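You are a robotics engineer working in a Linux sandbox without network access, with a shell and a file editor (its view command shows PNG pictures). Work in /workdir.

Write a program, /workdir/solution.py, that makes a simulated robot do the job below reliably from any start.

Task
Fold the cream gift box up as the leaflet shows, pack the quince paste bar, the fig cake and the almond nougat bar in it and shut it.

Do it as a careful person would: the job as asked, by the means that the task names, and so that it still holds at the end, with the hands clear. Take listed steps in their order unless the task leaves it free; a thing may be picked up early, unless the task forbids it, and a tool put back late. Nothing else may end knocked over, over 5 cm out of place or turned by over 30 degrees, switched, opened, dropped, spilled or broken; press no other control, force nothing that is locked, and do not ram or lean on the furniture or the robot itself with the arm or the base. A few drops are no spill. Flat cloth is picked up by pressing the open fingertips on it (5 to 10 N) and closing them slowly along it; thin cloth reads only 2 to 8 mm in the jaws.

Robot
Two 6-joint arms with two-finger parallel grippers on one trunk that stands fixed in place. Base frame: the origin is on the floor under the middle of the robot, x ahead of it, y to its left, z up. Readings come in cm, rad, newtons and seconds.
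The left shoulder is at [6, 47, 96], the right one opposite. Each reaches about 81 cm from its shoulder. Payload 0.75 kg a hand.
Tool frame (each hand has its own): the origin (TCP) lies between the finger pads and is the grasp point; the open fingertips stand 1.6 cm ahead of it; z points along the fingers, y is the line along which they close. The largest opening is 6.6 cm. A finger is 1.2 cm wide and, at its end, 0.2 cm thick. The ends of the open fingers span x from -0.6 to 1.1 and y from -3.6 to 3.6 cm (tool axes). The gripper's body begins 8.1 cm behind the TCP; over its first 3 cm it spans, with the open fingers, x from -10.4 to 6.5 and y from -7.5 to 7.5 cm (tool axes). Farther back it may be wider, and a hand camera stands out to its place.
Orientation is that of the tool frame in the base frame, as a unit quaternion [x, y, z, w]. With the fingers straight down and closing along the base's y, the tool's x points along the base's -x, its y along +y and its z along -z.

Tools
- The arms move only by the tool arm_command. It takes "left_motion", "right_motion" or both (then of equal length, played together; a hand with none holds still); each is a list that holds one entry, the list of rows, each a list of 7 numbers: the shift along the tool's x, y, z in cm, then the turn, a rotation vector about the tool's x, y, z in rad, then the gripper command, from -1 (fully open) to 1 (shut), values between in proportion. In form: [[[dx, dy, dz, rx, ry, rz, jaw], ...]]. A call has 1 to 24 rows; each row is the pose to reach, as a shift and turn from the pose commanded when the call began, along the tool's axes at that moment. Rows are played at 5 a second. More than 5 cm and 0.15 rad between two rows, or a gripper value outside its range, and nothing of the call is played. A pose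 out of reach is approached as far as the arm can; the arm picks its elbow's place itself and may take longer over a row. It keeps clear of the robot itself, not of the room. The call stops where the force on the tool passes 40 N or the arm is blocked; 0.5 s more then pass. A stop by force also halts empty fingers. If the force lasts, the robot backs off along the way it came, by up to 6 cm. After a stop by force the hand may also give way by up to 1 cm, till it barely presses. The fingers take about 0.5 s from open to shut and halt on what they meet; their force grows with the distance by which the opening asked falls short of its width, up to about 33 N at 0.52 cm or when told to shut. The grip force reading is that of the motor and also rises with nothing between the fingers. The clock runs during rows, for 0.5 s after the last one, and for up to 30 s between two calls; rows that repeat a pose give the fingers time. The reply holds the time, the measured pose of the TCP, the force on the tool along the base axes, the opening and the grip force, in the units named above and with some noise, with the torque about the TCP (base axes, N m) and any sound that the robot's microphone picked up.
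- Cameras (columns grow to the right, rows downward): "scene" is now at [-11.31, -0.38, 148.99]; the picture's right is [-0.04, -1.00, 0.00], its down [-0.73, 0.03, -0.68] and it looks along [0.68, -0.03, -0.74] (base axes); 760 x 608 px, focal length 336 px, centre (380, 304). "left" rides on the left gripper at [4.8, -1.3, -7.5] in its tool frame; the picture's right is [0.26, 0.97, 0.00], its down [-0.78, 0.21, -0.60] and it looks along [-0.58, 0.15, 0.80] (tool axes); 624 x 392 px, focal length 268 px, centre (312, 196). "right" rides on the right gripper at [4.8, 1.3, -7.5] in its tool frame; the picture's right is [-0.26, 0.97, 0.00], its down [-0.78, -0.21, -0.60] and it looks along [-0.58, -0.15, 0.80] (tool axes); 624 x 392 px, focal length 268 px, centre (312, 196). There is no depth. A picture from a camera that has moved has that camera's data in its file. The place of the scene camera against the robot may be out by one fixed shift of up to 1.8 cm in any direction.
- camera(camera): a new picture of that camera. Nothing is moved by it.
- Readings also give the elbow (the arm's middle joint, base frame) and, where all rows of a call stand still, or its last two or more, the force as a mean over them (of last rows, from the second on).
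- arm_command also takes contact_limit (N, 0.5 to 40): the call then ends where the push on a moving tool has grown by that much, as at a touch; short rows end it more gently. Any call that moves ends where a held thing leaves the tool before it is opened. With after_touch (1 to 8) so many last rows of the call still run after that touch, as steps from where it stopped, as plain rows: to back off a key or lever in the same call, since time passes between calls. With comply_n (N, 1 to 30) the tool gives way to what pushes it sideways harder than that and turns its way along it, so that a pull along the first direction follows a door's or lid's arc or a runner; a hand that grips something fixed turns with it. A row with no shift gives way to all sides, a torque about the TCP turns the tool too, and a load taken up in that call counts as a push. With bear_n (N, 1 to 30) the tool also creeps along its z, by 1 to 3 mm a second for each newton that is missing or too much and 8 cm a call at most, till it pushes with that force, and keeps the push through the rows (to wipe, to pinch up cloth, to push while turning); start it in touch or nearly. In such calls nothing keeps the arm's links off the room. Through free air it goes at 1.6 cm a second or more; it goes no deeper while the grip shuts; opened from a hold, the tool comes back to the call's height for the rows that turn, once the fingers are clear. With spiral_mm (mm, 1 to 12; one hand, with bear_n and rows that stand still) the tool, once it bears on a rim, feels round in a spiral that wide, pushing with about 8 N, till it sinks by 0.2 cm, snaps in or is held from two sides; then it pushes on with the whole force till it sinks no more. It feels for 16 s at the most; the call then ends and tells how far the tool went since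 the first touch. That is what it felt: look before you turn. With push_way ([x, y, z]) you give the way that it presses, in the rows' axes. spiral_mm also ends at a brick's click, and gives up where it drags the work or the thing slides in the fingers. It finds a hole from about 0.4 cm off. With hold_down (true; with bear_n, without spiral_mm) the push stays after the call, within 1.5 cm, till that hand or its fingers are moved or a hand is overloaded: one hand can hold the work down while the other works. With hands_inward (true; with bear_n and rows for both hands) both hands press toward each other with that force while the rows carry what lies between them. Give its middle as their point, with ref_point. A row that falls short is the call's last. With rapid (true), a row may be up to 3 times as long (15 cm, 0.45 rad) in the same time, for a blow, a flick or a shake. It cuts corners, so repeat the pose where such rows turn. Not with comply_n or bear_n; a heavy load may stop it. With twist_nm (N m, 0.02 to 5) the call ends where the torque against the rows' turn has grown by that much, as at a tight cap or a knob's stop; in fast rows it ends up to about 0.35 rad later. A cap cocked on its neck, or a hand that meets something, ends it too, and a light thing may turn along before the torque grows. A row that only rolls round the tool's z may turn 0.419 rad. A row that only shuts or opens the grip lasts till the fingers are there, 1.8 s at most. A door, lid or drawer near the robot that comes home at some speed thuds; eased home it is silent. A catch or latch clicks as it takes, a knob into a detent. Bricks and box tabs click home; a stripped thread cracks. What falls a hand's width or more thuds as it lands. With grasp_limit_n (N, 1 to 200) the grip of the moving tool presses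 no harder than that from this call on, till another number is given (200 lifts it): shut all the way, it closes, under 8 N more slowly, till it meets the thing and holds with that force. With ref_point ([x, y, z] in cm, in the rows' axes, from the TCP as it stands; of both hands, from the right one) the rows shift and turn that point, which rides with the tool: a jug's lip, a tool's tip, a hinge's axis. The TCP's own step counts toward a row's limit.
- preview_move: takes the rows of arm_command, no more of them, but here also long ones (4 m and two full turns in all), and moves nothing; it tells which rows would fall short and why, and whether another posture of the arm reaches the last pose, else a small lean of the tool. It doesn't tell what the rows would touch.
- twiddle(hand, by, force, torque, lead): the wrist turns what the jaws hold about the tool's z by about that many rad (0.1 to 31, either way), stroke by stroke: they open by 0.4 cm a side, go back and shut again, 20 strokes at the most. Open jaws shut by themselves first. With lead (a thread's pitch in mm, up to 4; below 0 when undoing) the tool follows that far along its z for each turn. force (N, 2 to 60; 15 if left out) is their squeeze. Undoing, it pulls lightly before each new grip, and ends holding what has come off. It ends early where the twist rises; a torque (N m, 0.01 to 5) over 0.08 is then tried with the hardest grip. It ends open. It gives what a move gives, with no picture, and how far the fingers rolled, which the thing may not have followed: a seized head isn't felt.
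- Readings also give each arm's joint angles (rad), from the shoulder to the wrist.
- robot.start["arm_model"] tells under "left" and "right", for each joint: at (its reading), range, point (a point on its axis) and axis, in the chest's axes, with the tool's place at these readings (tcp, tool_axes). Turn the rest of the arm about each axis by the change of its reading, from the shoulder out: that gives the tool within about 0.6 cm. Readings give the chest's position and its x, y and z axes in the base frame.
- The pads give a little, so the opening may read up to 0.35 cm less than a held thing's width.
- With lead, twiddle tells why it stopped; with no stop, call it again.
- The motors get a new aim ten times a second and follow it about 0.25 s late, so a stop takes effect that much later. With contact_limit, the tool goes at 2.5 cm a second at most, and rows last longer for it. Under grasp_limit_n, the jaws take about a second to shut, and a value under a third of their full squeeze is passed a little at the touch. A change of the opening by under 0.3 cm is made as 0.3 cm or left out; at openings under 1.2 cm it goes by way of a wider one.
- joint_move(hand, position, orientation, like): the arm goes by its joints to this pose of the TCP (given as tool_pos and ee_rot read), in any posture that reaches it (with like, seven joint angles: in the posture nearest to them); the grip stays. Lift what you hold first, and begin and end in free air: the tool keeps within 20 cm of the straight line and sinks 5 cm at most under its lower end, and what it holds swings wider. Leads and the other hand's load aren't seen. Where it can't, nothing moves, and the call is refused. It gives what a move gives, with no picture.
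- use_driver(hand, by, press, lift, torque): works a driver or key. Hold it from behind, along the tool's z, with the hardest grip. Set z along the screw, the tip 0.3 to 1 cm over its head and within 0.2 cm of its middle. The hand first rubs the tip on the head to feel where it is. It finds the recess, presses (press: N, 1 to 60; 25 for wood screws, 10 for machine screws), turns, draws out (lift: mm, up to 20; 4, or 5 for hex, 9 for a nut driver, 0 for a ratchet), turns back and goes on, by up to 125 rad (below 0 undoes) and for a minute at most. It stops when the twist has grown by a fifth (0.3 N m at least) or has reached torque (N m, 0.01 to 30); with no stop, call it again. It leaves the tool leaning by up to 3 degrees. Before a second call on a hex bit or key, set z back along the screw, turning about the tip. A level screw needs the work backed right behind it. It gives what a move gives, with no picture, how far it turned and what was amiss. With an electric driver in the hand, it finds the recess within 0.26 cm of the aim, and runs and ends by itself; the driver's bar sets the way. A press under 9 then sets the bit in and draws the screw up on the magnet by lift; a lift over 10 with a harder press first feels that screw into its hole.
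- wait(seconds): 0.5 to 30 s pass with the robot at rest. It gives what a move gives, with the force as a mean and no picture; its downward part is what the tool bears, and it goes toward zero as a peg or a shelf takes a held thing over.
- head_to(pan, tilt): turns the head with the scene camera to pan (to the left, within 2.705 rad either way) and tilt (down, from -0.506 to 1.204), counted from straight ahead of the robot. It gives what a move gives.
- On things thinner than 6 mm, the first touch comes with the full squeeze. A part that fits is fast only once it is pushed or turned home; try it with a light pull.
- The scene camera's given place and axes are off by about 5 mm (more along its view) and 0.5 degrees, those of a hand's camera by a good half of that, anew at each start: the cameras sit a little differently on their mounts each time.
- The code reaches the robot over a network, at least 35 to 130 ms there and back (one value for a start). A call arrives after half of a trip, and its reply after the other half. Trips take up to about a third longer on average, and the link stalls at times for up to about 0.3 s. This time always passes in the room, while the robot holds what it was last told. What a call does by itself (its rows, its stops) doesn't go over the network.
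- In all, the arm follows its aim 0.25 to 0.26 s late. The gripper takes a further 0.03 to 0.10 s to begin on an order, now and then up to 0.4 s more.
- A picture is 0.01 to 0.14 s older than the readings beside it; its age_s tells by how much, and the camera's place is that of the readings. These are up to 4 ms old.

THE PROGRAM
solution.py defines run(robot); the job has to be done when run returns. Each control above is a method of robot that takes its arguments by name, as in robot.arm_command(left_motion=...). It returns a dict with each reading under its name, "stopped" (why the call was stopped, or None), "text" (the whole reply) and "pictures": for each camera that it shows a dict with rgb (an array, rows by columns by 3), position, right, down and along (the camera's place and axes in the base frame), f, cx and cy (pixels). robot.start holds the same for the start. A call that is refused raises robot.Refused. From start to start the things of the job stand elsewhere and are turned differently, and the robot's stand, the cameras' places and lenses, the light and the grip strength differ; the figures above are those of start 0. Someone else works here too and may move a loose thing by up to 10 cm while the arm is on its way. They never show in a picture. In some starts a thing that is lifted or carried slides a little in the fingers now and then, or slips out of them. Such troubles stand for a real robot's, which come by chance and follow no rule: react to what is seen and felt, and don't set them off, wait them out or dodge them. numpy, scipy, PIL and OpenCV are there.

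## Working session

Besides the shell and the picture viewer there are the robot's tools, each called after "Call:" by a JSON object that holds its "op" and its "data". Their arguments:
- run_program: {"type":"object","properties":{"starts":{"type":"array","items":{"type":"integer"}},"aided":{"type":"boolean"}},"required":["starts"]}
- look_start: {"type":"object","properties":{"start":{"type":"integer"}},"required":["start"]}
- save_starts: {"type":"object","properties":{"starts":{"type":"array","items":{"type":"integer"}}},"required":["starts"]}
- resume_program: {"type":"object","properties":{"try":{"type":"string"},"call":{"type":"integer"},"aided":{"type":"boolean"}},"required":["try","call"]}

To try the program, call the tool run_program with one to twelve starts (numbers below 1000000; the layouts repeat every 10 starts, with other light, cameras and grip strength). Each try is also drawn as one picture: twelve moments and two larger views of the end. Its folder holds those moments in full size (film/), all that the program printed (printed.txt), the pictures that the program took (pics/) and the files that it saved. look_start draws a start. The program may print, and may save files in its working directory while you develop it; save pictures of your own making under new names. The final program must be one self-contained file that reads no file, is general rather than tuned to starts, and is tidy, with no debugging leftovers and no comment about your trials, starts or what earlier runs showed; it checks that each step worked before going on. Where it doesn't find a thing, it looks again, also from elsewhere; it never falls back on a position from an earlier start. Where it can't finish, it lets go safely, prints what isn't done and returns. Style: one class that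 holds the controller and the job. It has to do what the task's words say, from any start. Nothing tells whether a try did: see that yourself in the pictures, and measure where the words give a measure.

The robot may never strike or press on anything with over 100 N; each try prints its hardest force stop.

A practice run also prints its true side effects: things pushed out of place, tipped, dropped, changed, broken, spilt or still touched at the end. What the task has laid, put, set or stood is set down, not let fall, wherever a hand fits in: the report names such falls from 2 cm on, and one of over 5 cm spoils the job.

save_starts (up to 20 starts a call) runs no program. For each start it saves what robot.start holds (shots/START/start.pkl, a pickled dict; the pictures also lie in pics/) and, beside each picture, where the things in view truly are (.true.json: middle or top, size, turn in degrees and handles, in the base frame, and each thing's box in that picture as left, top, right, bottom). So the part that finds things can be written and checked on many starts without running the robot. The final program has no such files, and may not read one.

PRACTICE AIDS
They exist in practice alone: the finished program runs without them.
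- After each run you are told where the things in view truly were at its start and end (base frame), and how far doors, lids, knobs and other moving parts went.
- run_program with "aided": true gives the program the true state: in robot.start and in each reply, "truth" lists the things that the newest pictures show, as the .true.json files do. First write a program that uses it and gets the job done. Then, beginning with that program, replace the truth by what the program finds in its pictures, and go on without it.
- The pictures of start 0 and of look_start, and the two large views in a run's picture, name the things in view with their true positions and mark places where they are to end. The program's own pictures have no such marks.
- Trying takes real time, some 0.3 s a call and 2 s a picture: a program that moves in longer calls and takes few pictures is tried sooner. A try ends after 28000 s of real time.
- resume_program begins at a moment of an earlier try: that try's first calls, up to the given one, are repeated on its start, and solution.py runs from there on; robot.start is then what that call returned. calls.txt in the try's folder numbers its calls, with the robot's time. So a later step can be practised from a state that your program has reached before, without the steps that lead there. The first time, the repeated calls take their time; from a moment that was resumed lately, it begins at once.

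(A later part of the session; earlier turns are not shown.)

```bash
cd /workdir && ls && ls runs dev src && wc -l src/*.py dev/*.py && cat src/a_head.py
```

```text
dev
pics
runs
shots
solution.py
src
start0
v
dev:
base.py
base2.py
dry.py
e1.py
e2.py
e3.py
e4.py
e4b.py
e5.py
e6.py
e7.py
e8.py
fing.pkl
geo.py
last.sh
logs.sh
mk.py
mont.py
s1.py
s2.py
sc.py
t1.py
t10.py
t11.py
t12.py
t13.py
t2.py
t3.py
t4.py
t5.py
t6.py
t7.py
t8.py
t9.py
vis0.py

runs:
002_start0
003_start0
004_start7
005_start7
006_start7
007_start4
007_start7
008_start7
009_start7
010_start7
011_start7
012_start7
013_start7
015_start0
015_start3
015_start7
015_start9
016_start7
017_start7

src:
a_head.py
b_core.py
c_fold.py
z_dev.py
  305 src/a_head.py
  392 src/b_core.py
   22 src/c_fold.py
   41 src/z_dev.py
  128 dev/base.py
  136 dev/base2.py
   25 dev/dry.py
   23 dev/e1.py
   24 dev/e2.py
   20 dev/e3.py
   25 dev/e4.py
   16 dev/e4b.py
   25 dev/e5.py
   24 dev/e6.py
   18 dev/e7.py
   22 dev/e8.py
   17 dev/geo.py
    7 dev/mk.py
   19 dev/mont.py
    2 dev/s1.py
   24 dev/s2.py
    6 dev/sc.py
   26 dev/t1.py
   35 dev/t10.py
   10 dev/t11.py
   24 dev/t12.py
   17 dev/t13.py
   32 dev/t2.py
   19 dev/t3.py
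   21 dev/t4.py
   32 dev/t5.py
   10 dev/t6.py
   24 dev/t7.py
   13 dev/t8.py
   13 dev/t9.py
   38 dev/vis0.py
 1635 total
"""Folds a roll-end gift box from its flat blank, packs three sweets in it and shuts it.

Lengths are in cm, angles in degrees (joint angles in rad), forces in N. The box frame has its
origin on the table under the middle of the box's floor, u to the right, v to the lid, z up.
"""
import itertools

import cv2
import numpy as np
from scipy.ndimage import gaussian_filter, map_coordinates
from scipy.optimize import least_squares
from scipy.spatial.transform import Rotation

HANDS = {"left": -1, "right": 1}
OTHER = {"left": "right", "right": "left"}
UP = np.array([0.0, 0.0, 1.0])


class Failure(Exception):
    """A step of the job could not be done."""


class OutOfReach(Failure):
    """An arm cannot take the pose asked of it."""


def unit(v):
    return np.asarray(v, float) / np.linalg.norm(v)


def wrap(angle, period=360.0):
    return (angle + period / 2) % period - period / 2


def cosd(angle):
    return np.cos(np.radians(angle))


def sind(angle):
    return np.sin(np.radians(angle))


def rx(angle):
    c, s = cosd(angle), sind(angle)
    return np.array([[1, 0, 0], [0, c, -s], [0, s, c]])


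def ry(angle):
    c, s = cosd(angle), sind(angle)
    return np.array([[c, 0, s], [0, 1, 0], [-s, 0, c]])


def rz(angle):
    c, s = cosd(angle), sind(angle)
    return np.array([[c, -s, 0], [s, c, 0], [0, 0, 1]])


def from_rotvec(v):
    return cv2.Rodrigues(np.array(v, float))[0]


def to_rotvec(matrix):
    return Rotation.from_matrix(matrix).as_rotvec()


# ---------------------------------------------------------------------------------------- arms

SHOULDER = np.array([6.0, -47.0, 96.0])
MIRROR = np.diag([1.0, -1.0, 1.0])
FINGERS_DOWN = np.diag([-1.0, 1.0, -1.0])
FLANGE = np.array([[0.0, 0, 1], [0, 1, 0], [-1, 0, 0]])
TIP = np.array([0.36, 0.0, 1.6])  # midway between the fingertips, in the tool frame
OPEN = 6.6
JOINT_LAG = np.array([0.002, 0.0135, 0.007, 0.003, 0.003, 0.003])  # friction over stiffness
JOINT_SAG = np.array([0.0, 0.013, -0.006, 0.0, 0.005, 0.0])
JOINT_STIFFNESS = np.array([150.0, 300.0, 300.0, 25.0, 80.0, 15.0])  # N m / rad


def lean(azimuth, elevation, roll=0.0):
    """Tool axes with the wrist in this direction from the fingertips; at roll 0 the jaws are level."""
    return rz(azimuth + 180) @ ry(elevation - 90) @ FINGERS_DOWN @ rz(roll)


def forward(hand, q):
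    """Fingertip point and tool axes at these joint angles."""
    a = np.degrees(q)
    upper = rz(a[0]) @ ry(a[1])
    fore = upper @ ry(a[2] - 90)
    axes = fore @ rx(a[3]) @ ry(a[4]) @ rx(a[5]) @ FLANGE
    tip = SHOULDER + upper @ [6, 0, 30] + fore @ [30, 0, 0] + axes @ (TIP + [0, 0, 20])
    return (MIRROR @ tip, MIRROR @ axes @ MIRROR) if hand == "left" else (tip, axes)


def inverse(hand, tip, axes):
    """Joint angles for this fingertip point and these tool axes."""
    if hand == "left":
        tip, axes = MIRROR @ tip, MIRROR @ axes @ MIRROR
    wrist = tip - axes @ (TIP + [0, 0, 20]) - SHOULDER
    upper, fore, crook = np.hypot(6, 30), 30.0, np.arctan2(6, 30)
    if np.linalg.norm(wrist) > 59.9:
        raise OutOfReach(f"the {hand} arm is too short")
    bend = np.arccos((wrist @ wrist - upper ** 2 - fore ** 2) / (2 * upper * fore))
    waist = np.arctan2(wrist[1], wrist[0])
    shoulder = (np.arctan2(np.hypot(*wrist[:2]), wrist[2]) - crook
                - np.arctan2(fore * np.sin(bend), upper + fore * np.cos(bend)))
    local = (rz(np.degrees(waist)) @ ry(np.degrees(shoulder + bend + crook) - 90)).T @ axes
    pitch = np.arccos(np.clip(local[0, 2], -1, 1))
    twist = np.arctan2(local[1, 2], -local[2, 2])
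    jaws = (rx(np.degrees(twist)) @ ry(np.degrees(pitch))).T @ local[:, 1]
    roll = np.arctan2(jaws[2], jaws[1])
    if shoulder > 1.17 or not 0.1 < pitch < 2.12 or max(abs(twist), abs(roll)) > 2.95:
        raise OutOfReach(f"a joint of the {hand} arm is at its limit: {np.round([shoulder, twist, pitch, roll], 2)}")
    return np.array([waist, shoulder, bend + crook, twist, pitch, roll])


def yielding(hand, q, force):
    """How far the joints' aims must lead for the fingertips to push with this force."""
    if not force.any():
        return np.zeros(6)
    tip = forward(hand, q)[0]
    levers = np.array([forward(hand, q + 1e-5 * e)[0] - tip for e in np.eye(6)]) / 1e-3
    return levers @ force / JOINT_STIFFNESS


# ----------------------------------------------------------------------------------------- box

CARD = 0.3
HALF_DEPTH, HALF_WIDTH = 5.75, 10.33  # creases round the floor


def both_halves(points):
    return points + [(-u, v) for u, v in points[::-1]]


def make_panels():
    """Each panel's parent, a point on its crease, the way outward from it, and its flat outline."""
    panels = {
        "floor": (None, (0, 0), (1, 0), both_halves([(10.33, -5.75), (10.33, 5.75)])),
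        "front": ("floor", (0, -5.75), (0, -1), both_halves([(9.98, -11.05), (9.98, -5.75)])),
        "back": ("floor", (0, 5.75), (0, 1), both_halves([(9.98, 5.75), (9.98, 11.03)])),
        "lid": ("back", (0, 11.03), (0, 1), both_halves([(9.2, 11.03), (9.2, 22.2)])),
        "tuck": ("lid", (0, 22.2), (0, 1), both_halves([(8.85, 22.2), (8.85, 25.2), (8.3, 26.4), (7.0, 26.95)])),
    }
    ear = [(9.98, 5.95), (15.0, 5.95), (15.5, 6.2), (15.5, 9.3), (12.8, 10.7), (9.98, 10.95)]
    for hand, side in HANDS.items():
        for name, parent, outline in (
                ("front ear", "front", [(u, -v) for u, v in ear]),
                ("back ear", "back", ear),
                ("outer", "floor", [(10.33, -5.75), (15.64, -5.75), (15.64, 5.75), (10.33, 5.75)]),
                ("top", f"{hand} outer", [(15.64, -5.6), (16.3, -5.6), (16.3, 5.6), (15.64, 5.6)]),
                ("inner", f"{hand} top", [(16.3, -5.45), (21.6, -5.3), (21.6, 5.3), (16.3, 5.45)]),
                ("wing", "lid", [(9.2, 11.1), (11.2, 12.2), (13.0, 14.6), (13.8, 17.2), (13.8, 20.3), (9.2, 21.6)])):
            panels[f"{hand} {name}"] = (parent, (side * outline[0][0], 0), (side, 0),
                                        [(side * u, v) for u, v in outline])
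    return {name: (parent, np.array([*point, CARD / 2]), np.array([*way, 0.0]),
                   np.array([(u, v, CARD / 2) for u, v in outline]))
            for name, (parent, point, way, outline) in panels.items()}


PANELS = make_panels()


def panel_frames(folds):
    """For each panel, the turn and shift that take its flat points to where these folds put them."""
    frames = {None: (np.eye(3), np.zeros(3))}
    for name, (parent, point, way, _) in PANELS.items():
        turn, shift = frames[parent]
        fold = from_rotvec(np.array([way[1], -way[0], 0]) * np.radians(folds.get(name, 0.0)))
        frames[name] = (turn @ fold, shift + turn @ (point - fold @ point))
    return frames


def rim_samples(outline, spacing=0.4):
    """Points along a convex outline, with the edge's direction and its outward normal at each."""
    rows = []
    for a, b in zip(outline, np.roll(outline, -1, 0)):
        count = int(np.linalg.norm(b - a) / spacing)
        normal = np.cross(unit(b - a), UP)
        normal *= np.sign(normal @ (a - outline.mean(0)))
        rows += [(a + (b - a) * (k + 0.5) / count, unit(b - a), normal) for k in range(count)]
    return np.array(rows)


RIMS = {name: rim_samples(panel[3]) for name, panel in PANELS.items()}
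RIM_OWNER = np.concatenate([np.full(len(rim), k) for k, rim in enumerate(RIMS.values())])
RIM = np.concatenate(list(RIMS.values()))


def folded(folds, points, owners):
    """Flat points of the blank, each on the panel with that number, after folding."""
    frames = panel_frames(folds)
    turns = np.array([frames[name][0] for name in PANELS])
    shifts = np.array([frames[name][1] for name in PANELS])
    return np.einsum("nij,nj->ni", turns[owners], points) + shifts[owners]


# ------------------------------------------------------------------------------------ pictures

# outlines of the two fingertips as the right hand's camera sees them, in the tool frame
FINGER_OUTLINES = np.array([[(0.6, 4.15, 1.62), (0.88, 3.3, 1.62), (-0.16, 3.3, 1.62), (-1.21, 3.68, 1.62)],
                            [(0.6, -4.37, 1.62), (0.88, -3.3, 1.62), (-0.16, -3.3, 1.62), (-1.3, -4.04, 1.62)]])


def project(view, pose, points):
    """Pixels of these points for a camera at this pose (position, axes); nan behind the camera."""
    d = (points - pose[0]) @ pose[1]
    depth = np.where(d[..., 2:] > 1.0, d[..., 2:], np.nan)
    return view["centre"] + view["f"] * d[..., :2] / depth


def sample(image, pixels):
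    pixels = np.nan_to_num(pixels, nan=-9.0)
    return map_coordinates(image, [pixels[..., 1], pixels[..., 0]], order=1, cval=0.0)


def silhouette(view, pose, folds):
    """Mask of the pixels that the card covers."""
    mask = np.zeros(view["blue"].shape, np.uint8)
    frames = panel_frames(folds)
    for name, panel in PANELS.items():
        turn, shift = frames[name]
        corners = np.concatenate([panel[3] + CARD / 2 * UP, panel[3] - CARD / 2 * UP]) @ turn.T + shift
        pixels = project(view, pose, corners)
        if np.isfinite(pixels).all():
            cv2.fillConvexPoly(mask, cv2.convexHull(np.int32(pixels * 16)), 1, shift=4)
    return mask


def match_rim(view, pose, folds, reach):
    """Finds the card's edge against the table within reach pixels of where it is expected.

    Returns the flat points that were found, their panels, their pixels and the edge's normals.
    """
    def seen(points):
        return project(view, pose, folded(folds, points, RIM_OWNER))

    middle = seen(RIM[:, 0])
    normal = (seen(RIM[:, 0] + 0.05 * RIM[:, 1]) - middle)[:, ::-1] * [1, -1]
    normal /= np.linalg.norm(normal, axis=1, keepdims=True) + 1e-9
    normal *= np.sign(((seen(RIM[:, 0] + 0.05 * RIM[:, 2]) - middle) * normal).sum(1))[:, None]
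    face = np.sign(((seen(RIM[:, 0] + 0.05 * UP) - middle) * normal).sum(1))
    points = RIM[:, 0] + np.nan_to_num(face)[:, None] * CARD / 2 * UP
    pixels = seen(points)
    covered = silhouette(view, pose, folds).astype(np.float32)
    keep = np.isfinite(pixels + normal).all(1)
    keep &= (sample(covered, pixels + 2 * normal) < 0.3) & (sample(covered, pixels + 4 * normal) < 0.3)
    points, owners, pixels, normal = points[keep], RIM_OWNER[keep], pixels[keep], normal[keep]

    steps = np.arange(-reach - 3, reach + 3.1, 0.5)
    line = pixels[:, None] + normal[:, None] * steps[:, None]
    blue, card, wood = (sample(view[key], line) for key in ("blue", "card", "wood"))
    drop = (blue[:, 4:-8] - blue[:, 8:-4]) * (card[:, :-12] > 0.5) * (wood[:, 12:] > 0.5)
    best = np.argmax(drop * np.exp(-0.5 * (steps[6:-6] / reach) ** 2), 1).clip(1, drop.shape[1] - 2)
    before, peak, after = (drop[np.arange(len(best)), best + k] for k in (-1, 0, 1))
    offset = steps[6:-6][best] + 0.5 * np.clip(0.5 * (before - after) / np.minimum(before - 2 * peak + after, -1e-3), -1, 1)
    good = peak > 14
    return points[good], owners[good], (pixels + normal * offset[:, None])[good], normal[good]


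def align(views, state, spread, reaches):
    """Fits the parameters x so that the card's outline lies on its edges in all the views.

    state(x) gives the cameras' poses in the box frame and the folds; spread is how far each
    parameter may well be from zero. Returns x, its covariance and the number of edge points that fit.
    """
    x = np.zeros(len(spread))
    prior = np.diag(1 / np.square(spread))
    information, fitting = prior, 0
    for reach in reaches:
        poses, folds = state(x)
        matches = [match_rim(view, pose, folds, reach) for view, pose in zip(views, poses)]

        def errors(y):
            poses, folds = state(y)
            return np.nan_to_num(np.concatenate([
                ((project(view, pose, folded(folds, points, owners)) - pixels) * normal).sum(1)
                for view, pose, (points, owners, pixels, normal) in zip(views, poses, matches)]))

        error = errors(x)
        slopes = np.column_stack([(errors(x + 1e-3 * s * e) - error) / (1e-3 * s)
                                  for s, e in zip(spread, np.eye(len(x)))])
        for _ in range(5):
            weight = 0.2 / ((0.2 * reach) ** 2 + error ** 2)
            information = slopes.T @ (slopes * weight[:, None]) + prior
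            step = -np.linalg.solve(information, slopes.T @ (weight * error) + prior @ x)
            x, error = x + step, error + slopes @ step
        fitting = int((abs(error) < 1.0).sum())
    return x, np.linalg.inv(information), fitting


def find_finger(view, pixels):
    """How far a fingertip's outline lies in the picture from these pixels."""
    points, normals = [], []
    for a, b in zip(pixels, pixels[1:]):
        normal = unit((b - a)[::-1] * [1, -1])
        normals += [normal * np.sign(normal @ (a - pixels.mean(0)))] * 12
        points += list(a + (b - a) * np.linspace(0.1, 0.9, 12)[:, None])
    points, normals = np.array(points), np.array(normals)
    shift = np.zeros(2)
    for span, step in ((24, 1.0), (1.2, 0.15)):
        grid = shift + np.array(list(itertools.product(np.arange(-span, span + 0.01, step), repeat=2)))
        inside, outside = (sample(view["red"], grid[:, None] + points + k * normals) for k in (-1, 1))
        dark = sample(view["red"], grid[:, None] + points - 4 * normals) < 70
        shift = grid[np.argmax((np.sqrt((outside - inside).clip(0)) * dark).sum(1))]
    return shift
```

```bash
cd /workdir && cat src/b_core.py
```

```text
def to_table(view, pose, height, key, cell=0.5):
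    """A layer of the view as a map of the plane at this height: rows along x, columns along y."""
    x, y = np.meshgrid(np.arange(*MAP_X, cell), np.arange(*MAP_Y, cell), indexing="ij")
    return sample(view[key], project(view, pose, np.stack([x, y, np.full_like(x, height)], -1)))


MAP_X, MAP_Y = (-10.0, 95.0), (-70.0, 70.0)
WORK_YAW = -90.0  # the lid points away from the robot
PRESS_POINTS = [np.array([side * u, v, CARD]) for side in (-1, 1) for u, v in (
    (19, 0), (13, 0), (12.7, -8.3), (12.7, 8.3), (11.3, 18), (6, 24.5), (7, -8.4), (7, 13), (7, 0))]
BLANK_MIDDLE = np.array([0.0, 6.0, 0.0])


class BoxPacker:
    """Drives both arms and does the job."""

    def __init__(self, robot):
        self.robot = robot
        self.reading = robot.start
        self.offset = {hand: np.zeros(6) for hand in HANDS}  # true joint angles less the readings
        self.mount_error = {camera: np.zeros(6) for camera in (*HANDS, "scene")}
        self.white = {}
        self.goal, self.aim, self.way, self.push, self.jaw = {}, {}, {}, {}, {}
        for hand in HANDS:
            self.resync(hand)
            self.jaw[hand] = self.width(hand)
        self.sightings, self.fingertips, self.stations = [], [], []
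        self.origin, self.yaw, self.folds = np.zeros(3), 0.0, {}
        self.sounds = []

    # ------------------------------------------------------------------------------------ motion

    def joints(self, hand):
        return np.array(self.reading[f"{hand}_joint angles"])[[0, 1, 3, 4, 5, 6]]

    def width(self, hand):
        return self.reading[f"{hand}_gripper_width"]

    def where(self, hand):
        return forward(hand, self.joints(hand) + self.offset[hand])

    def resync(self, hand):
        """Takes the arm's measured posture as its commanded one, as the robot does after a stop."""
        self.goal[hand] = self.joints(hand) + self.offset[hand]
        self.aim[hand] = self.joints(hand) - JOINT_SAG
        self.way[hand], self.push[hand] = np.zeros(6), np.zeros(3)

    def rows(self, hand, waypoints, step):
        """Straight lines through the waypoints (tip, axes, jaw, push), cut into rows; None keeps a value."""
        last = [*forward(hand, self.goal[hand]), self.jaw[hand], self.push[hand]]
        rows = []
        for waypoint in waypoints:
            tip, axes, jaw, push = [old if new is None else np.asarray(new, float)
                                    for old, new in itertools.zip_longest(last, waypoint)]
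            turn = to_rotvec(last[1].T @ axes)
            count = int(np.ceil(max(1, np.linalg.norm(tip - last[0]) / step - 1e-6, np.linalg.norm(turn) / 0.11,
                                    np.linalg.norm(push - last[3]) / 5)))
            for part in np.arange(1, count + 1) / count:
                q = inverse(hand, last[0] + part * (tip - last[0]), last[1] @ from_rotvec(part * turn))
                rows.append((q, last[2] + part * (jaw - last[2]), last[3] + part * (push - last[3])))
            last = [tip, axes, jaw, push]
        return rows

    def joint_rows(self, hand, tip, axes, jaw):
        """Rows that blend the joint angles, for a flight whose straight line the wrist cannot follow."""
        start, end = self.goal[hand], inverse(hand, tip, axes)
        rows, last = [], forward(hand, start)
        for part in np.linspace(0, 1, 400)[1:]:
            q = start + (end - start) * part
            pose = forward(hand, q)
            if part == 1 or np.linalg.norm(pose[0] - last[0]) > 3.0 or np.linalg.norm(to_rotvec(last[1].T @ pose[1])) > 0.1:
                rows.append((q, jaw, np.zeros(3)))
                last = pose
        return rows

    def play(self, paths, hold=0, settle=False, **options):
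        """Plays rows on one arm or both, leading each joint by its friction; False after a stop."""
        length = max(map(len, paths.values())) + hold
        for first in range(0, length, 24):
            motions = {}
            for hand, path in paths.items():
                tip0, axes0 = forward(hand, self.aim[hand])
                motion = []
                for k in range(first, min(first + 24, length)):
                    q, jaw, push = path[min(k, len(path) - 1)]
                    self.way[hand] = np.clip(self.way[hand] + (q - self.goal[hand]) / 0.002, -1, 1)
                    self.aim[hand] = (q - self.offset[hand] - JOINT_SAG + JOINT_LAG * self.way[hand]
                                      + yielding(hand, q, push))
                    self.goal[hand], self.jaw[hand], self.push[hand] = q, float(jaw), push
                    tip, axes = forward(hand, self.aim[hand])
                    shift = axes0.T @ (tip - axes @ TIP - tip0) + TIP
                    motion.append(np.r_[shift, to_rotvec(axes0.T @ axes), np.clip(1 - 2 * jaw / OPEN, -1, 1)].tolist())
                motions[f"{hand}_motion"] = [motion]
            self.reading = self.robot.arm_command(**motions, **options)
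            if self.reading["stopped"] or "out of reach" in self.reading["text"]:
                for hand in paths:
                    self.resync(hand)
                return False
        if settle:
            for hand in paths:
                error = self.joints(hand) + self.offset[hand] - self.goal[hand]
                self.aim[hand] = self.aim[hand] + 0.7 * error * (abs(self.way[hand]) > 0.99)
        return True

    def move(self, hand, *waypoints, step=3.0, **options):
        return self.play({hand: self.rows(hand, waypoints, step)}, **options)

    def move_both(self, waypoints, step=3.0, **options):
        """Moves the hands together, so that they pass each of their waypoints at the same time."""
        return self.play({hand: self.rows(hand, points, step) for hand, points in waypoints.items()}, **options)

    def fly(self, targets):
        """Takes hands through free air to (tip, axes, jaw)."""
        paths = {}
        for hand, target in targets.items():
            try:
                paths[hand] = self.rows(hand, [target], 3.5)
                if abs(np.diff([self.goal[hand]] + [row[0] for row in paths[hand]], axis=0)).max() > 0.3:
                    raise OutOfReach("the wrist would flip")
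            except OutOfReach:
                paths[hand] = self.joint_rows(hand, *target)
        if not self.play(paths, hold=1, settle=True):
            raise Failure("an arm was stopped on its way")

    def at(self, point):
        return self.origin + rz(self.yaw) @ point

    def pose(self, hand, point, azimuth, elevation, roll=0.0):
        """Tip and axes from values in the box frame, given as for the right hand and mirrored for the left."""
        flip = np.diag([HANDS[hand], 1.0, 1.0])
        axes = flip @ lean(azimuth, elevation, roll) @ np.diag([1.0, HANDS[hand], 1.0])
        return self.at(flip @ point), rz(self.yaw) @ axes

    def room_pose(self, hand, point, azimuth, elevation, roll=0.0):
        """The same from values in the base frame, with the height counted from the table."""
        flip = MIRROR if hand == "left" else np.eye(3)
        return flip @ point + self.origin[2] * UP, flip @ lean(azimuth, elevation, roll) @ flip

    def park(self):
        self.fly({hand: (*self.room_pose(hand, (30, -34, 98 - self.origin[2]), -140, 85), OPEN) for hand in HANDS})

    # ------------------------------------------------------------------------------------ seeing

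    def take(self, camera):
        """A new picture, white-balanced and split into the layers that the searches use."""
        picture = self.robot.camera(camera=camera)["pictures"][camera]
        rgb = gaussian_filter(picture["rgb"].astype(np.float32), (0.7, 0.7, 0))
        bright = (rgb[..., 0] > 150) & (rgb[..., 2] > 0.64 * rgb[..., 0])
        if camera not in self.white and bright.sum() > 3000:
            self.white[camera] = np.median(rgb[bright], 0)
        red, green, blue = np.moveaxis(rgb * 205 / self.white.get(camera, np.array([210, 200, 180])), -1, 0)
        axes = Rotation.from_matrix(np.column_stack([picture[key] for key in ("right", "down", "along")])).as_matrix()
        view = {"camera": camera, "f": picture["f"], "centre": np.array([picture["cx"], picture["cy"]]) - 0.5,
                "mount": (np.array(picture["position"]), axes), "q": None,
                "red": red, "green": green, "blue": blue,
                "card": np.float32((blue > 0.66 * red) & (red > 78) & (green > 0.8 * red)),
                "wood": np.float32((blue < 0.6 * red) & (red > 40) & (green < 0.88 * red))}
        if camera in HANDS:
            view["q"] = self.joints(camera)
            tip, tool = forward(camera, view["q"])
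            view["mount"] = (tool.T @ (view["mount"][0] - tip) + TIP, tool.T @ axes)
        return view

    @staticmethod
    def mounted(view, error):
        return view["mount"][0] + error[:3], view["mount"][1] @ from_rotvec(error[3:])

    def camera_pose(self, view, offset=None, mount_error=None):
        """Where the camera truly was, in the base frame."""
        camera = view["camera"]
        position, axes = self.mounted(view, (mount_error or self.mount_error)[camera])
        if camera not in HANDS:
            return position, axes
        tip, tool = forward(camera, view["q"] + (offset or self.offset)[camera])
        return tip + tool @ (position - TIP), tool @ axes

    @staticmethod
    def in_box_frame(pose, origin, yaw):
        return rz(-yaw) @ (pose[0] - origin), rz(-yaw) @ pose[1]

    def search_blank(self, view):
        """Looks for the flat blank's shape all over the table, and for the table's height by its size."""
        pose, best = self.camera_pose(view), (0.0, None, None)
        heights = [self.origin[2]] if self.stations else np.arange(66.0, 84.0, 2.0)
        shapes = {}
        for yaw in range(-180, 180, 4):
            shape = np.zeros((65, 65), np.uint8)
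            for panel in PANELS.values():
                cv2.fillConvexPoly(shape, np.int32(((panel[3] @ rz(yaw).T)[:, 1::-1] + 32) * 16), 1, shift=4)
            ring = cv2.dilate(shape, np.ones((7, 7), np.uint8)) - shape
            shapes[yaw] = np.float32(shape / shape.sum() - ring / ring.sum())
        for height in heights:
            signs = np.float32(to_table(view, pose, height, "card", 1.0) - to_table(view, pose, height, "wood", 1.0))
            for yaw, shape in shapes.items():
                _, score, _, (column, row) = cv2.minMaxLoc(cv2.matchTemplate(signs, shape, cv2.TM_CCORR))
                if score > best[0]:
                    best = (score, np.array([MAP_X[0] + row + 32, MAP_Y[0] + column + 32, height]), yaw)
        if best[0] < 0.85:
            return False
        _, self.origin, self.yaw = best
        return self.track([view], reaches=(6, 4, 3, 2), slack=2.0) > 60

    def track(self, views, free=(), reaches=(12, 8, 5, 3, 2), slack=1.0):
        """Refines the box's place and the folds named in free; returns how many edge points agree."""
        cameras = [self.camera_pose(view) for view in views]

        def unpack(x):
            return (self.origin + [x[0], x[1], 0], self.yaw + x[2],
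                    {**self.folds, **{name: self.folds.get(name, 0.0) + d for name, d in zip(free, x[3:])}})

        def state(x):
            origin, yaw, folds = unpack(x)
            return [self.in_box_frame(camera, origin, yaw) for camera in cameras], folds

        x, _, fitting = align(views, state, np.r_[slack, slack, 3 * slack, [6.0] * len(free)], reaches)
        self.origin, self.yaw, self.folds = unpack(x)
        return fitting

    def sight(self, view):
        """Notes where the camera stood against the flat blank, and where it saw the fingertips."""
        position, axes = self.in_box_frame(self.camera_pose(view), self.origin, self.yaw)
        own = view["camera"] in HANDS

        def state(x):
            return [(position + x[:3], from_rotvec(x[3:]) @ axes)], {}

        spread = [1.0] * 3 + [0.06] * 3 if own else [3.0] * 3 + [0.04] * 3
        x, covariance, fitting = align([view], state, np.array(spread),
                                       (35, 25, 15, 8, 5, 3, 2) if own else (6, 4, 3, 2))
        note = {key: view[key] for key in ("camera", "q", "mount", "f", "centre")}
        if fitting > 45:
            noise = np.diag(np.square([0.05] * 3 + [0.002] * 3)) if own else 0.0
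            self.sightings.append({**note, "pose": state(x)[0][0], "station": len(self.stations) - 1,
                                   "weight": np.linalg.inv(np.linalg.cholesky(covariance + noise))})
        if own and self.width(view["camera"]) > OPEN - 0.1:
            for outline in FINGER_OUTLINES * [1, HANDS[view["camera"]], 1]:
                pixels = project(view, view["mount"], outline)
                self.fingertips.append({**note, "point": outline[1:3].mean(0), "pixel": find_finger(view, pixels)
                                        + project(view, view["mount"], outline[1:3].mean(0))})

    def calibrate(self):
        """Fits joint offsets, camera mounts, table height and the blank's places to all the sightings."""
        spread = np.r_[[0.04] * 12, ([0.25] * 3 + [0.005] * 3) * 2, [1.2] * 3 + [0.009] * 3]

        def unpack(x):
            return (dict(zip(HANDS, x[:12].reshape(2, 6))), dict(zip(self.mount_error, x[12:30].reshape(3, 6))),
                    x[30], x[31:].reshape(-1, 3))

        def errors(x):
            offset, mount_error, height, stations = unpack(x)
            rows = [x[:30] / spread]
            for note in self.sightings:
                bx, by, yaw = stations[note["station"]]
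                position, axes = self.in_box_frame(self.camera_pose(note, offset, mount_error), [bx, by, height], yaw)
                rows.append(note["weight"] @ np.r_[position - note["pose"][0], to_rotvec(axes @ note["pose"][1].T)])
            for note in self.fingertips:
                mount = self.mounted(note, mount_error[note["camera"]])
                rows.append((project(note, mount, note["point"]) - note["pixel"]) / 1.5)
            return np.concatenate(rows)

        start = np.r_[np.ravel(list(self.offset.values())), np.ravel(list(self.mount_error.values())),
                      self.origin[2], np.ravel(self.stations)]
        fit = least_squares(errors, start, loss="soft_l1", f_scale=2.0, x_scale="jac", max_nfev=30)
        offset, self.mount_error, height, stations = unpack(fit.x)
        for hand in HANDS:
            self.goal[hand] = self.goal[hand] + offset[hand] - self.offset[hand]
        self.offset, self.stations = offset, list(stations)
        self.origin, self.yaw = np.array([*stations[-1][:2], height]), stations[-1][2]
        return fit

    def find_blank(self):
        """Finds the flat blank in the scene camera, moving the arms out of the way if need be."""
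        for attempt in range(3):
            view = self.take("scene")
            if self.search_blank(view):
                return view
            self.fly({hand: (*self.room_pose(hand, (26, -44, 99 + 3 * attempt - self.origin[2]), -170, 85), OPEN) for hand in HANDS})
        raise Failure("the flat box is not to be seen")

    def survey(self, poses):
        """Takes pictures of the blank from these poses of both hands and calibrates the robot with them."""
        for _ in range(3):
            view = self.find_blank()
            origin, yaw, count = self.origin, self.yaw, len(self.sightings)
            self.stations.append(np.array([*origin[:2], yaw]))
            self.sight(view)
            for pose in poses:
                self.fly({hand: (*self.room_pose(hand, *pose), OPEN) for hand in HANDS})
                for hand in HANDS:
                    self.sight(self.take(hand))
            self.park()
            self.find_blank()
            if np.linalg.norm(self.origin - origin) < 0.3 and abs(wrap(self.yaw - yaw)) < 1.0:
                return self.calibrate()
            del self.sightings[count:], self.stations[-1]
        raise Failure("the box does not lie still")

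    def map_table(self, view):
        """Notes the part of the table that is seen to be there, and where the things at its back begin."""
        pose = self.camera_pose(view)
        wood = np.uint8(to_table(view, pose, self.origin[2], "wood", 1.0) > 0.5)
        _, labels, stats, _ = cv2.connectedComponentsWithStats(cv2.morphologyEx(wood, cv2.MORPH_OPEN, np.ones((3, 3))))
        rows, columns = np.nonzero(labels == 1 + np.argmax(stats[1:, cv2.CC_STAT_AREA]))
        self.table = cv2.convexHull(np.float32(np.c_[rows + MAP_X[0], columns + MAP_Y[0]]))
        blank = silhouette(view, self.in_box_frame(pose, self.origin, self.yaw), self.folds)
        view["other"] = view["card"] * (1 - cv2.dilate(blank, np.ones((7, 7), np.uint8)))
        x = np.arange(*MAP_X, 0.5)
        middle = abs(np.arange(*MAP_Y, 0.5)) < 25
        blocked = (to_table(view, pose, self.origin[2], "other")[:, middle] > 0.5).sum(1) > 16
        self.far = x[np.argmax((blocked & (x > 50)) | (x > 80))]

    # ------------------------------------------------------------------------- moving the blank

    def blank_path(self, middle, turn, count):
        """The blank's origin and yaw while its middle goes straight to this place and it turns so far."""
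        start = self.at(BLANK_MIDDLE)
        return [(start + part * (middle - start) - rz(self.yaw + part * turn) @ BLANK_MIDDLE, self.yaw + part * turn)
                for part in np.linspace(0, 1, count)]

    def plan_drag(self, middle, turn):
        """The two points, as far apart as can be, by which the hands can take the blank along that path."""
        path = self.blank_path(middle, turn, 4)
        farthest = [(origin + RIM[::4, 0] @ rz(yaw).T)[:, 0].max() for origin, yaw in path]
        if max(farthest) > max(self.far - 1.0, farthest[0] + 0.1):
            return None
        tracks = {hand: [] for hand in HANDS}
        for hand, point in itertools.product(HANDS, PRESS_POINTS):
            track = np.array([origin + rz(yaw) @ point for origin, yaw in path])
            try:
                for tip in track:
                    inverse(hand, tip, self.drag_axes(hand))
            except OutOfReach:
                continue
            if all(tip[0] > 28 and cv2.pointPolygonTest(self.table, tuple(map(float, tip[:2])), True) > 1 for tip in track):
                tracks[hand].append((point, track))
        pairs = [(np.linalg.norm(a - b), {"left": a, "right": b})
                 for (a, left), (b, right) in itertools.product(tracks["left"], tracks["right"])
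                 if (left - right)[:, 1].min() > 9]
        apart, points = max(pairs, key=lambda pair: pair[0], default=(0, None))
        return points if apart > 22 or abs(turn) < 15 else None

    def drag_axes(self, hand):
        return self.room_pose(hand, (0, 0, 0), -112, 58)[1]

    def drag(self, points, middle, turn):
        """Presses two fingertips on the blank and slides it over the table."""
        path = self.blank_path(middle, turn, 9)
        tracks = {hand: np.array([origin + rz(yaw) @ point for origin, yaw in path]) + 0.3 * UP
                  for hand, point in points.items()}
        self.fly({hand: (track[0] + 7 * UP, self.drag_axes(hand), 0.0) for hand, track in tracks.items()})
        self.move_both({hand: [(track[0] + 1.5 * UP,)] for hand, track in tracks.items()}, step=1.5, settle=True)
        self.move_both({hand: [(track[0],), (None, None, None, -10 * UP)] for hand, track in tracks.items()}, step=0.5)
        pace = max(np.linalg.norm(np.diff(track, axis=0), axis=1).max() for track in tracks.values())
        paths = {}
        for hand, track in tracks.items():
            fine = np.array([np.interp(np.linspace(0, 8, int(8 * pace) + 4), range(9), c) for c in track.T]).T
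            paths[hand] = [(b, None, None, 5 * (b - a) / (np.linalg.norm(b - a) + 0.05) - 10 * UP)
                           for a, b in zip(fine, fine[1:])]
        self.play({hand: [(inverse(hand, tip, self.drag_axes(hand)), 0.0, push) for tip, _, _, push in path]
                   for hand, path in paths.items()}, hold=1)
        self.move_both({hand: [(self.where(hand)[0], None, None, np.zeros(3)), (self.where(hand)[0] + 7 * UP,)]
                        for hand in HANDS}, step=2.0)
        self.origin, self.yaw = path[-1]

    def place_blank(self):
        """Slides and turns the flat blank to where both arms can work on it, with its lid away from the robot."""
        for _ in range(12):
            self.map_table(self.find_blank())
            goal = np.array([min(self.far - 22.5, 44.0), 0.0, self.origin[2]])
            pivot = np.array([min(self.far - 26.5, 43.0), 0.0, self.origin[2]])
            needed = wrap(WORK_YAW - self.yaw)
            if abs(needed) < 4 and np.linalg.norm(self.at(BLANK_MIDDLE) - goal) < 1.6:
                return
            for limit in (60, 48, 36, 24, 12, 0):
                turn = np.clip(needed, -limit, limit)
                middle = goal if turn == needed else pivot
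                points = self.plan_drag(middle, turn)
                if points:
                    self.drag(points, middle, turn)
                    self.park()
                    break
        raise Failure("the flat box could not be brought into place")

    def prepare(self):
        self.robot.head_to(pan=0.0, tilt=0.95)
        self.park()
        self.survey([((36, -14, 20), -130, 85, 0), ((42, -15, 16), -100, 62, 35), ((33, -13, 17), -130, 60, 80)])
        self.place_blank()
        self.survey([((38, -17, 9), -90, 35, 90), ((48, -14, 11), -90, 45, 90), ((36, -11, 11), -110, 65, 0),
                     ((38, -12, 13), -150, 55, 60)])
```

```bash
cd /workdir && cat src/c_fold.py src/z_dev.py dev/s2.py dev/mk.py dev/dry.py dev/logs.sh dev/sc.py
```

```text
    # ----------------------------------------------------------------------------------- folding

    def vector(self, hand, v):
        """A vector of the box frame, given as for the right hand, in the base frame."""
        return rz(self.yaw) @ (np.asarray(v, float) * [HANDS[hand], 1, 1])

    def finger(self, hand, point, azimuth, elevation, roll=90.0, jaw=OPEN):
        """A waypoint that puts the tip of one finger, the lower one at roll 90, on this point."""
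        tip, axes = self.pose(hand, point, azimuth, elevation, roll)
        return tip + axes[:, 1] * HANDS[hand] * jaw / 2, axes, jaw

    def hold_down(self, hand, u, v, azimuth, elevation, roll=0.0, jaw=0.0, clearance=8.0):
        """Presses the fingertips on the floor of the box."""
        tip, axes = self.pose(hand, (u, v, CARD + 0.5 * cosd(elevation)), azimuth, elevation, roll)
        self.fly({hand: (tip + clearance * UP, axes, jaw)})
        self.move(hand, (tip + 1.0 * UP,), step=2.0, settle=True)
        self.move(hand, (tip,), (None, None, None, -14 * UP), step=0.5)

    def let_up(self, hand, height=8.0):
        tip = self.where(hand)[0]
        self.move(hand, (tip, None, None, np.zeros(3)), (tip + height * UP,), step=2.5)


import pickle, base64, time, traceback
np.set_printoptions(precision=2,suppress=True,linewidth=200)
class Counter:
    def __init__(s,r,n): s.r=r; s.n=n; s.start=r.start; s.Refused=r.Refused; s.T={}; s.seen=[]; s.f=open('log.txt','w'); s.note(r.start)
    def note(s,r):
        if r.get('truth') and r.get('pictures'):
            s.seen=[]
            for t in r['truth']:
                n=t['name'].replace('cream gift box ','').replace('cream gift box','box').replace(' wall','').replace('lid wing','wing').replace(' flap',''); s.T[n]=t; s.seen.append(n)
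    def __getattr__(s,k):
        def f(**kw):
            s.n+=1; r=getattr(s.r,k)(**kw); s.note(r)
            extra=[l for l in r.get('text','').split('\n') if l.strip() and not l.startswith(('stops so','t:','left_','right_','chest','head','left joints','right joints','truth'))]
            if k!='camera' and (extra or r.get('stopped')): print(f'   #{s.n} TEXT',str(extra)[:300],file=s.f); s.f.flush()
            return r
        return f
class Dev(BoxPacker):
    def log(s,*a): print(f"#{s.robot.n} {s.reading['t']:.0f}s",*a,file=s.robot.f); s.robot.f.flush()
    def mark(s,name):
        st={k:v for k,v in s.__dict__.items() if k not in('robot','reading')}
        pickle.dump((s.robot.n,st),open(f'state_{name}.pkl','wb')); s.log('MARK',name)
    def truth(s,tag='',cam='scene',take=True):
        if take: s.take(cam)
        T=s.robot.T
        if 'box' in T:
            b=T['box']; s.log('TRUE',tag,b['centre'],b['yaw'],b['tilt'],{n:round(T[n]['now']) for n in s.robot.seen if 'now' in T[n] and abs(T[n]['now'])>1.5})
    def tipbox(s,h): return rz(-s.yaw)@(s.where(h)[0]-s.origin)
    def calibrate(s):
        t=time.process_time(); fit=super().calibrate()
        s.log('CAL n',{c:sum(x['camera']==c for x in s.sightings) for c in s.mount_error},'chi %.2f max %.1f'%(np.sqrt(np.mean(fit.fun[30:]**2)),abs(fit.fun).max()),'box',s.origin,round(s.yaw,1),'cpu %.1f'%(time.process_time()-t))
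        for h in HANDS: s.log('   ',h,np.degrees(s.offset[h]),s.mount_error[h][:3])
        s.truth('cal',take=False)
    def drag(s,points,middle,turn):
        s.log('DRAG from',s.origin[:2],round(s.yaw),'turn %.0f'%turn,'to',middle[:2],{h:p[:2].tolist() for h,p in points.items()},'far',s.far); super().drag(points,middle,turn)
def run(robot):
    n,st=pickle.loads(base64.b64decode(STATE)) if STATE else (0,{})
    b=Dev(Counter(robot,n)); b.__dict__.update(st)
    try: script(b)
    except Exception: b.log(traceback.format_exc()[-1500:]); print('FAILED',traceback.format_exc()[-200:])
def script(b):
    def trial(h,name,edge,az,r,el,H,top):
        edge=np.array(edge,float)
        def low():
            t,R=b.where(h); return rz(-az)@(rz(-b.yaw)@(t-R[:,1]*3.3*HANDS[h]-b.origin)*[HANDS[h],1,1]-edge)
        f=lambda du,z,*p:(*b.finger(h,edge+rz(az)@[du,0,z],az,el),b.vector(h,rz(az)@(p or (0,0,0))))
        z0=0.2*cosd(el)
        b.fly({h:f(0.5,4)[:3]}); o=b.origin; y=b.yaw; n=b.track([b.take('scene'),b.take(h)],reaches=(8,5,3,2)); b.log(h,name,el,H,'track',n,(b.origin-o)[:2],round(b.yaw-y,1))
        b.move(h,f(0.4,0.8),step=1.5,settle=True)
        b.move(h,f(0.35,z0-0.08),step=0.25); a=low()
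        b.move(h,f(-0.1,z0-0.05),f(-0.1,z0-0.05,-H/2,0,0),f(-0.1,z0-0.05,-H,0,0),step=0.2); c=low()
        b.move(h,*[f(r*cosd(t)-r-0.1,z0+r*sind(t),-H*cosd(t),0,1-H*sind(t)) for t in np.linspace(0,top,6)[1:]],step=0.3); d=low()
        b.take('scene'); b.take(h); T=b.robot.T; g=lambda:{k:round(T[f'{h} {k}']['now']) for k in name if f'{h} {k}' in T}; up=g()
        b.move(h,f(1.5,r*sind(top)),f(2,5),step=1.0); b.take('scene'); b.take(h)
        b.log('    down',a,'in',c,'up',d,up,'rest',g(),T['box']['yaw'])
    for h,els in (('right',(36,55,75,55)),('left',(75,36,55,68))):
        o=OTHER[h]
        b.hold_down(o,2,0,-10,55,jaw=OPEN)
        trial(h,['inner','top','outer'],(21.6,0,0),0,9,els[0],6,16)
        trial(h,['front ear'],(15.5,-8,0),0,5.5,els[1],5,28)
        trial(h,['back ear'],(15.5,8,0),0,5.5,els[2],5,28)
        b.let_up(o); b.hold_down(o,3,15,-25,50,jaw=OPEN)
        trial(h,['wing'],(13.45,16.1,0),-17,4.4,min(els[3],55) if h=='right' else 42,6,28)
        b.let_up(o); b.fly({k:(*b.pose(k,(20,0,12),-10,55),OPEN) for k in HANDS})
# usage: mk.py script.py [run state]
import sys,glob,base64,pickle
parts=sorted(glob.glob('/workdir/src/[a-z]_*.py')); st=''
if len(sys.argv)>2:
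    d=glob.glob('/workdir/runs/'+sys.argv[2]+'*')[0]; raw=open(f'{d}/state_{sys.argv[3]}.pkl','rb').read(); st=base64.b64encode(raw).decode(); print(d.split('/')[-1],'call',pickle.loads(raw)[0])
src=''.join(open(p).read() for p in parts)+f'\nSTATE={st!r}\n'+open(sys.argv[1]).read()
compile(src,'solution.py','exec'); open('/workdir/solution.py','w').write(src)
# dry run: perfect kinematic robot, no vision
import sys,json,os,pickle
os.makedirs('/tmp/dry',exist_ok=True); src=open('/workdir/solution.py').read(); os.chdir('/tmp/dry'); exec(src)
class Fake:
    class Refused(Exception): pass
    def __init__(s,st):
        s.q={h:st['aim'][h]+JOINT_SAG for h in HANDS}; s.cmd={h:forward(h,st['aim'][h]) for h in HANDS}; s.w=dict(st['jaw']); s.t=0; s.start=s.read()
        s.pics=pickle.load(open('/workdir/shots/7/start.pkl','rb'))['pictures']
    def read(s):
        r=dict(t=s.t,stopped=None,text='')
        for h in HANDS: r[h+'_joint angles']=list(np.insert(s.q[h],2,0)); r[h+'_gripper_width']=s.w[h]; r[h+'_contact_force']=[0,0,0]
        return r
    def arm_command(s,left_motion=None,right_motion=None,**kw):
        for h,m in (('left',left_motion),('right',right_motion)):
            if not m: continue
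            rows=np.array([[0]*7]+m[0],float); n=len(m[0])
            d=np.linalg.norm(np.diff(rows[:,:3],axis=0),axis=1).max(); a=max((Rotation.from_rotvec(x[3:6]).inv()*Rotation.from_rotvec(y[3:6])).magnitude() for x,y in zip(rows,rows[1:]))
            if d>5 or a>0.15: print('ROW TOO LONG',h,round(d,1),round(a,3),[f.name+str(f.lineno) for f in traceback.extract_stack()[-6:-2]])
            t,A=s.cmd[h]; B=A@from_rotvec(rows[-1,3:6]); s.cmd[h]=(t-A@TIP+A@rows[-1,:3]+B@TIP,B); s.w[h]=(1-rows[-1,6])*3.3; s.q[h]=BOX[0].goal[h]-BOX[0].offset[h]
        s.t+=n*0.2+0.6; return s.read()
    def wait(s,seconds): return s.read()
    def camera(s,camera): return {'pictures':s.pics}
n,st=pickle.loads(base64.b64decode(STATE)); b=Dev(Counter(Fake(st),n)); b.__dict__.update(st); BOX=[b]; b.dry=True
b.track=lambda *a,**k:999; b.robot.T['box']=dict(centre=0,yaw=0,tilt=0)
script(b); print('dry ok, calls',b.robot.n-n,'time',round(b.reading['t']))
# usage: logs.sh [prefix] [grep pattern]
p=${1:-$(ls /workdir/runs | tail -1 | cut -c1-3)}; [ "$p" = "-" ] && p=$(ls /workdir/runs | tail -1 | cut -c1-3)
for d in /workdir/runs/${p}_*; do echo "== $(basename $d)"; grep -E "${2:-.}" $d/log.txt | cut -c1-260; done
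import sys,glob; sys.path.insert(0,'/workdir/dev')
from mont import mont
d=sorted(glob.glob('/workdir/runs/*'))[-1] if len(sys.argv)<2 or sys.argv[1]=='-' else glob.glob('/workdir/runs/'+sys.argv[1]+'*')[0]
f=sorted(glob.glob(d+'/pics/*.png'),key=lambda x:int(x.split('/')[-1].split('_')[0]))
sl=eval('f['+(sys.argv[2] if len(sys.argv)>2 else '-9:')+']')
mont('/workdir/v/b.png',sl,3,0.7,crop=(255,165,505,322) if len(sys.argv)<4 else eval(sys.argv[3]))
```

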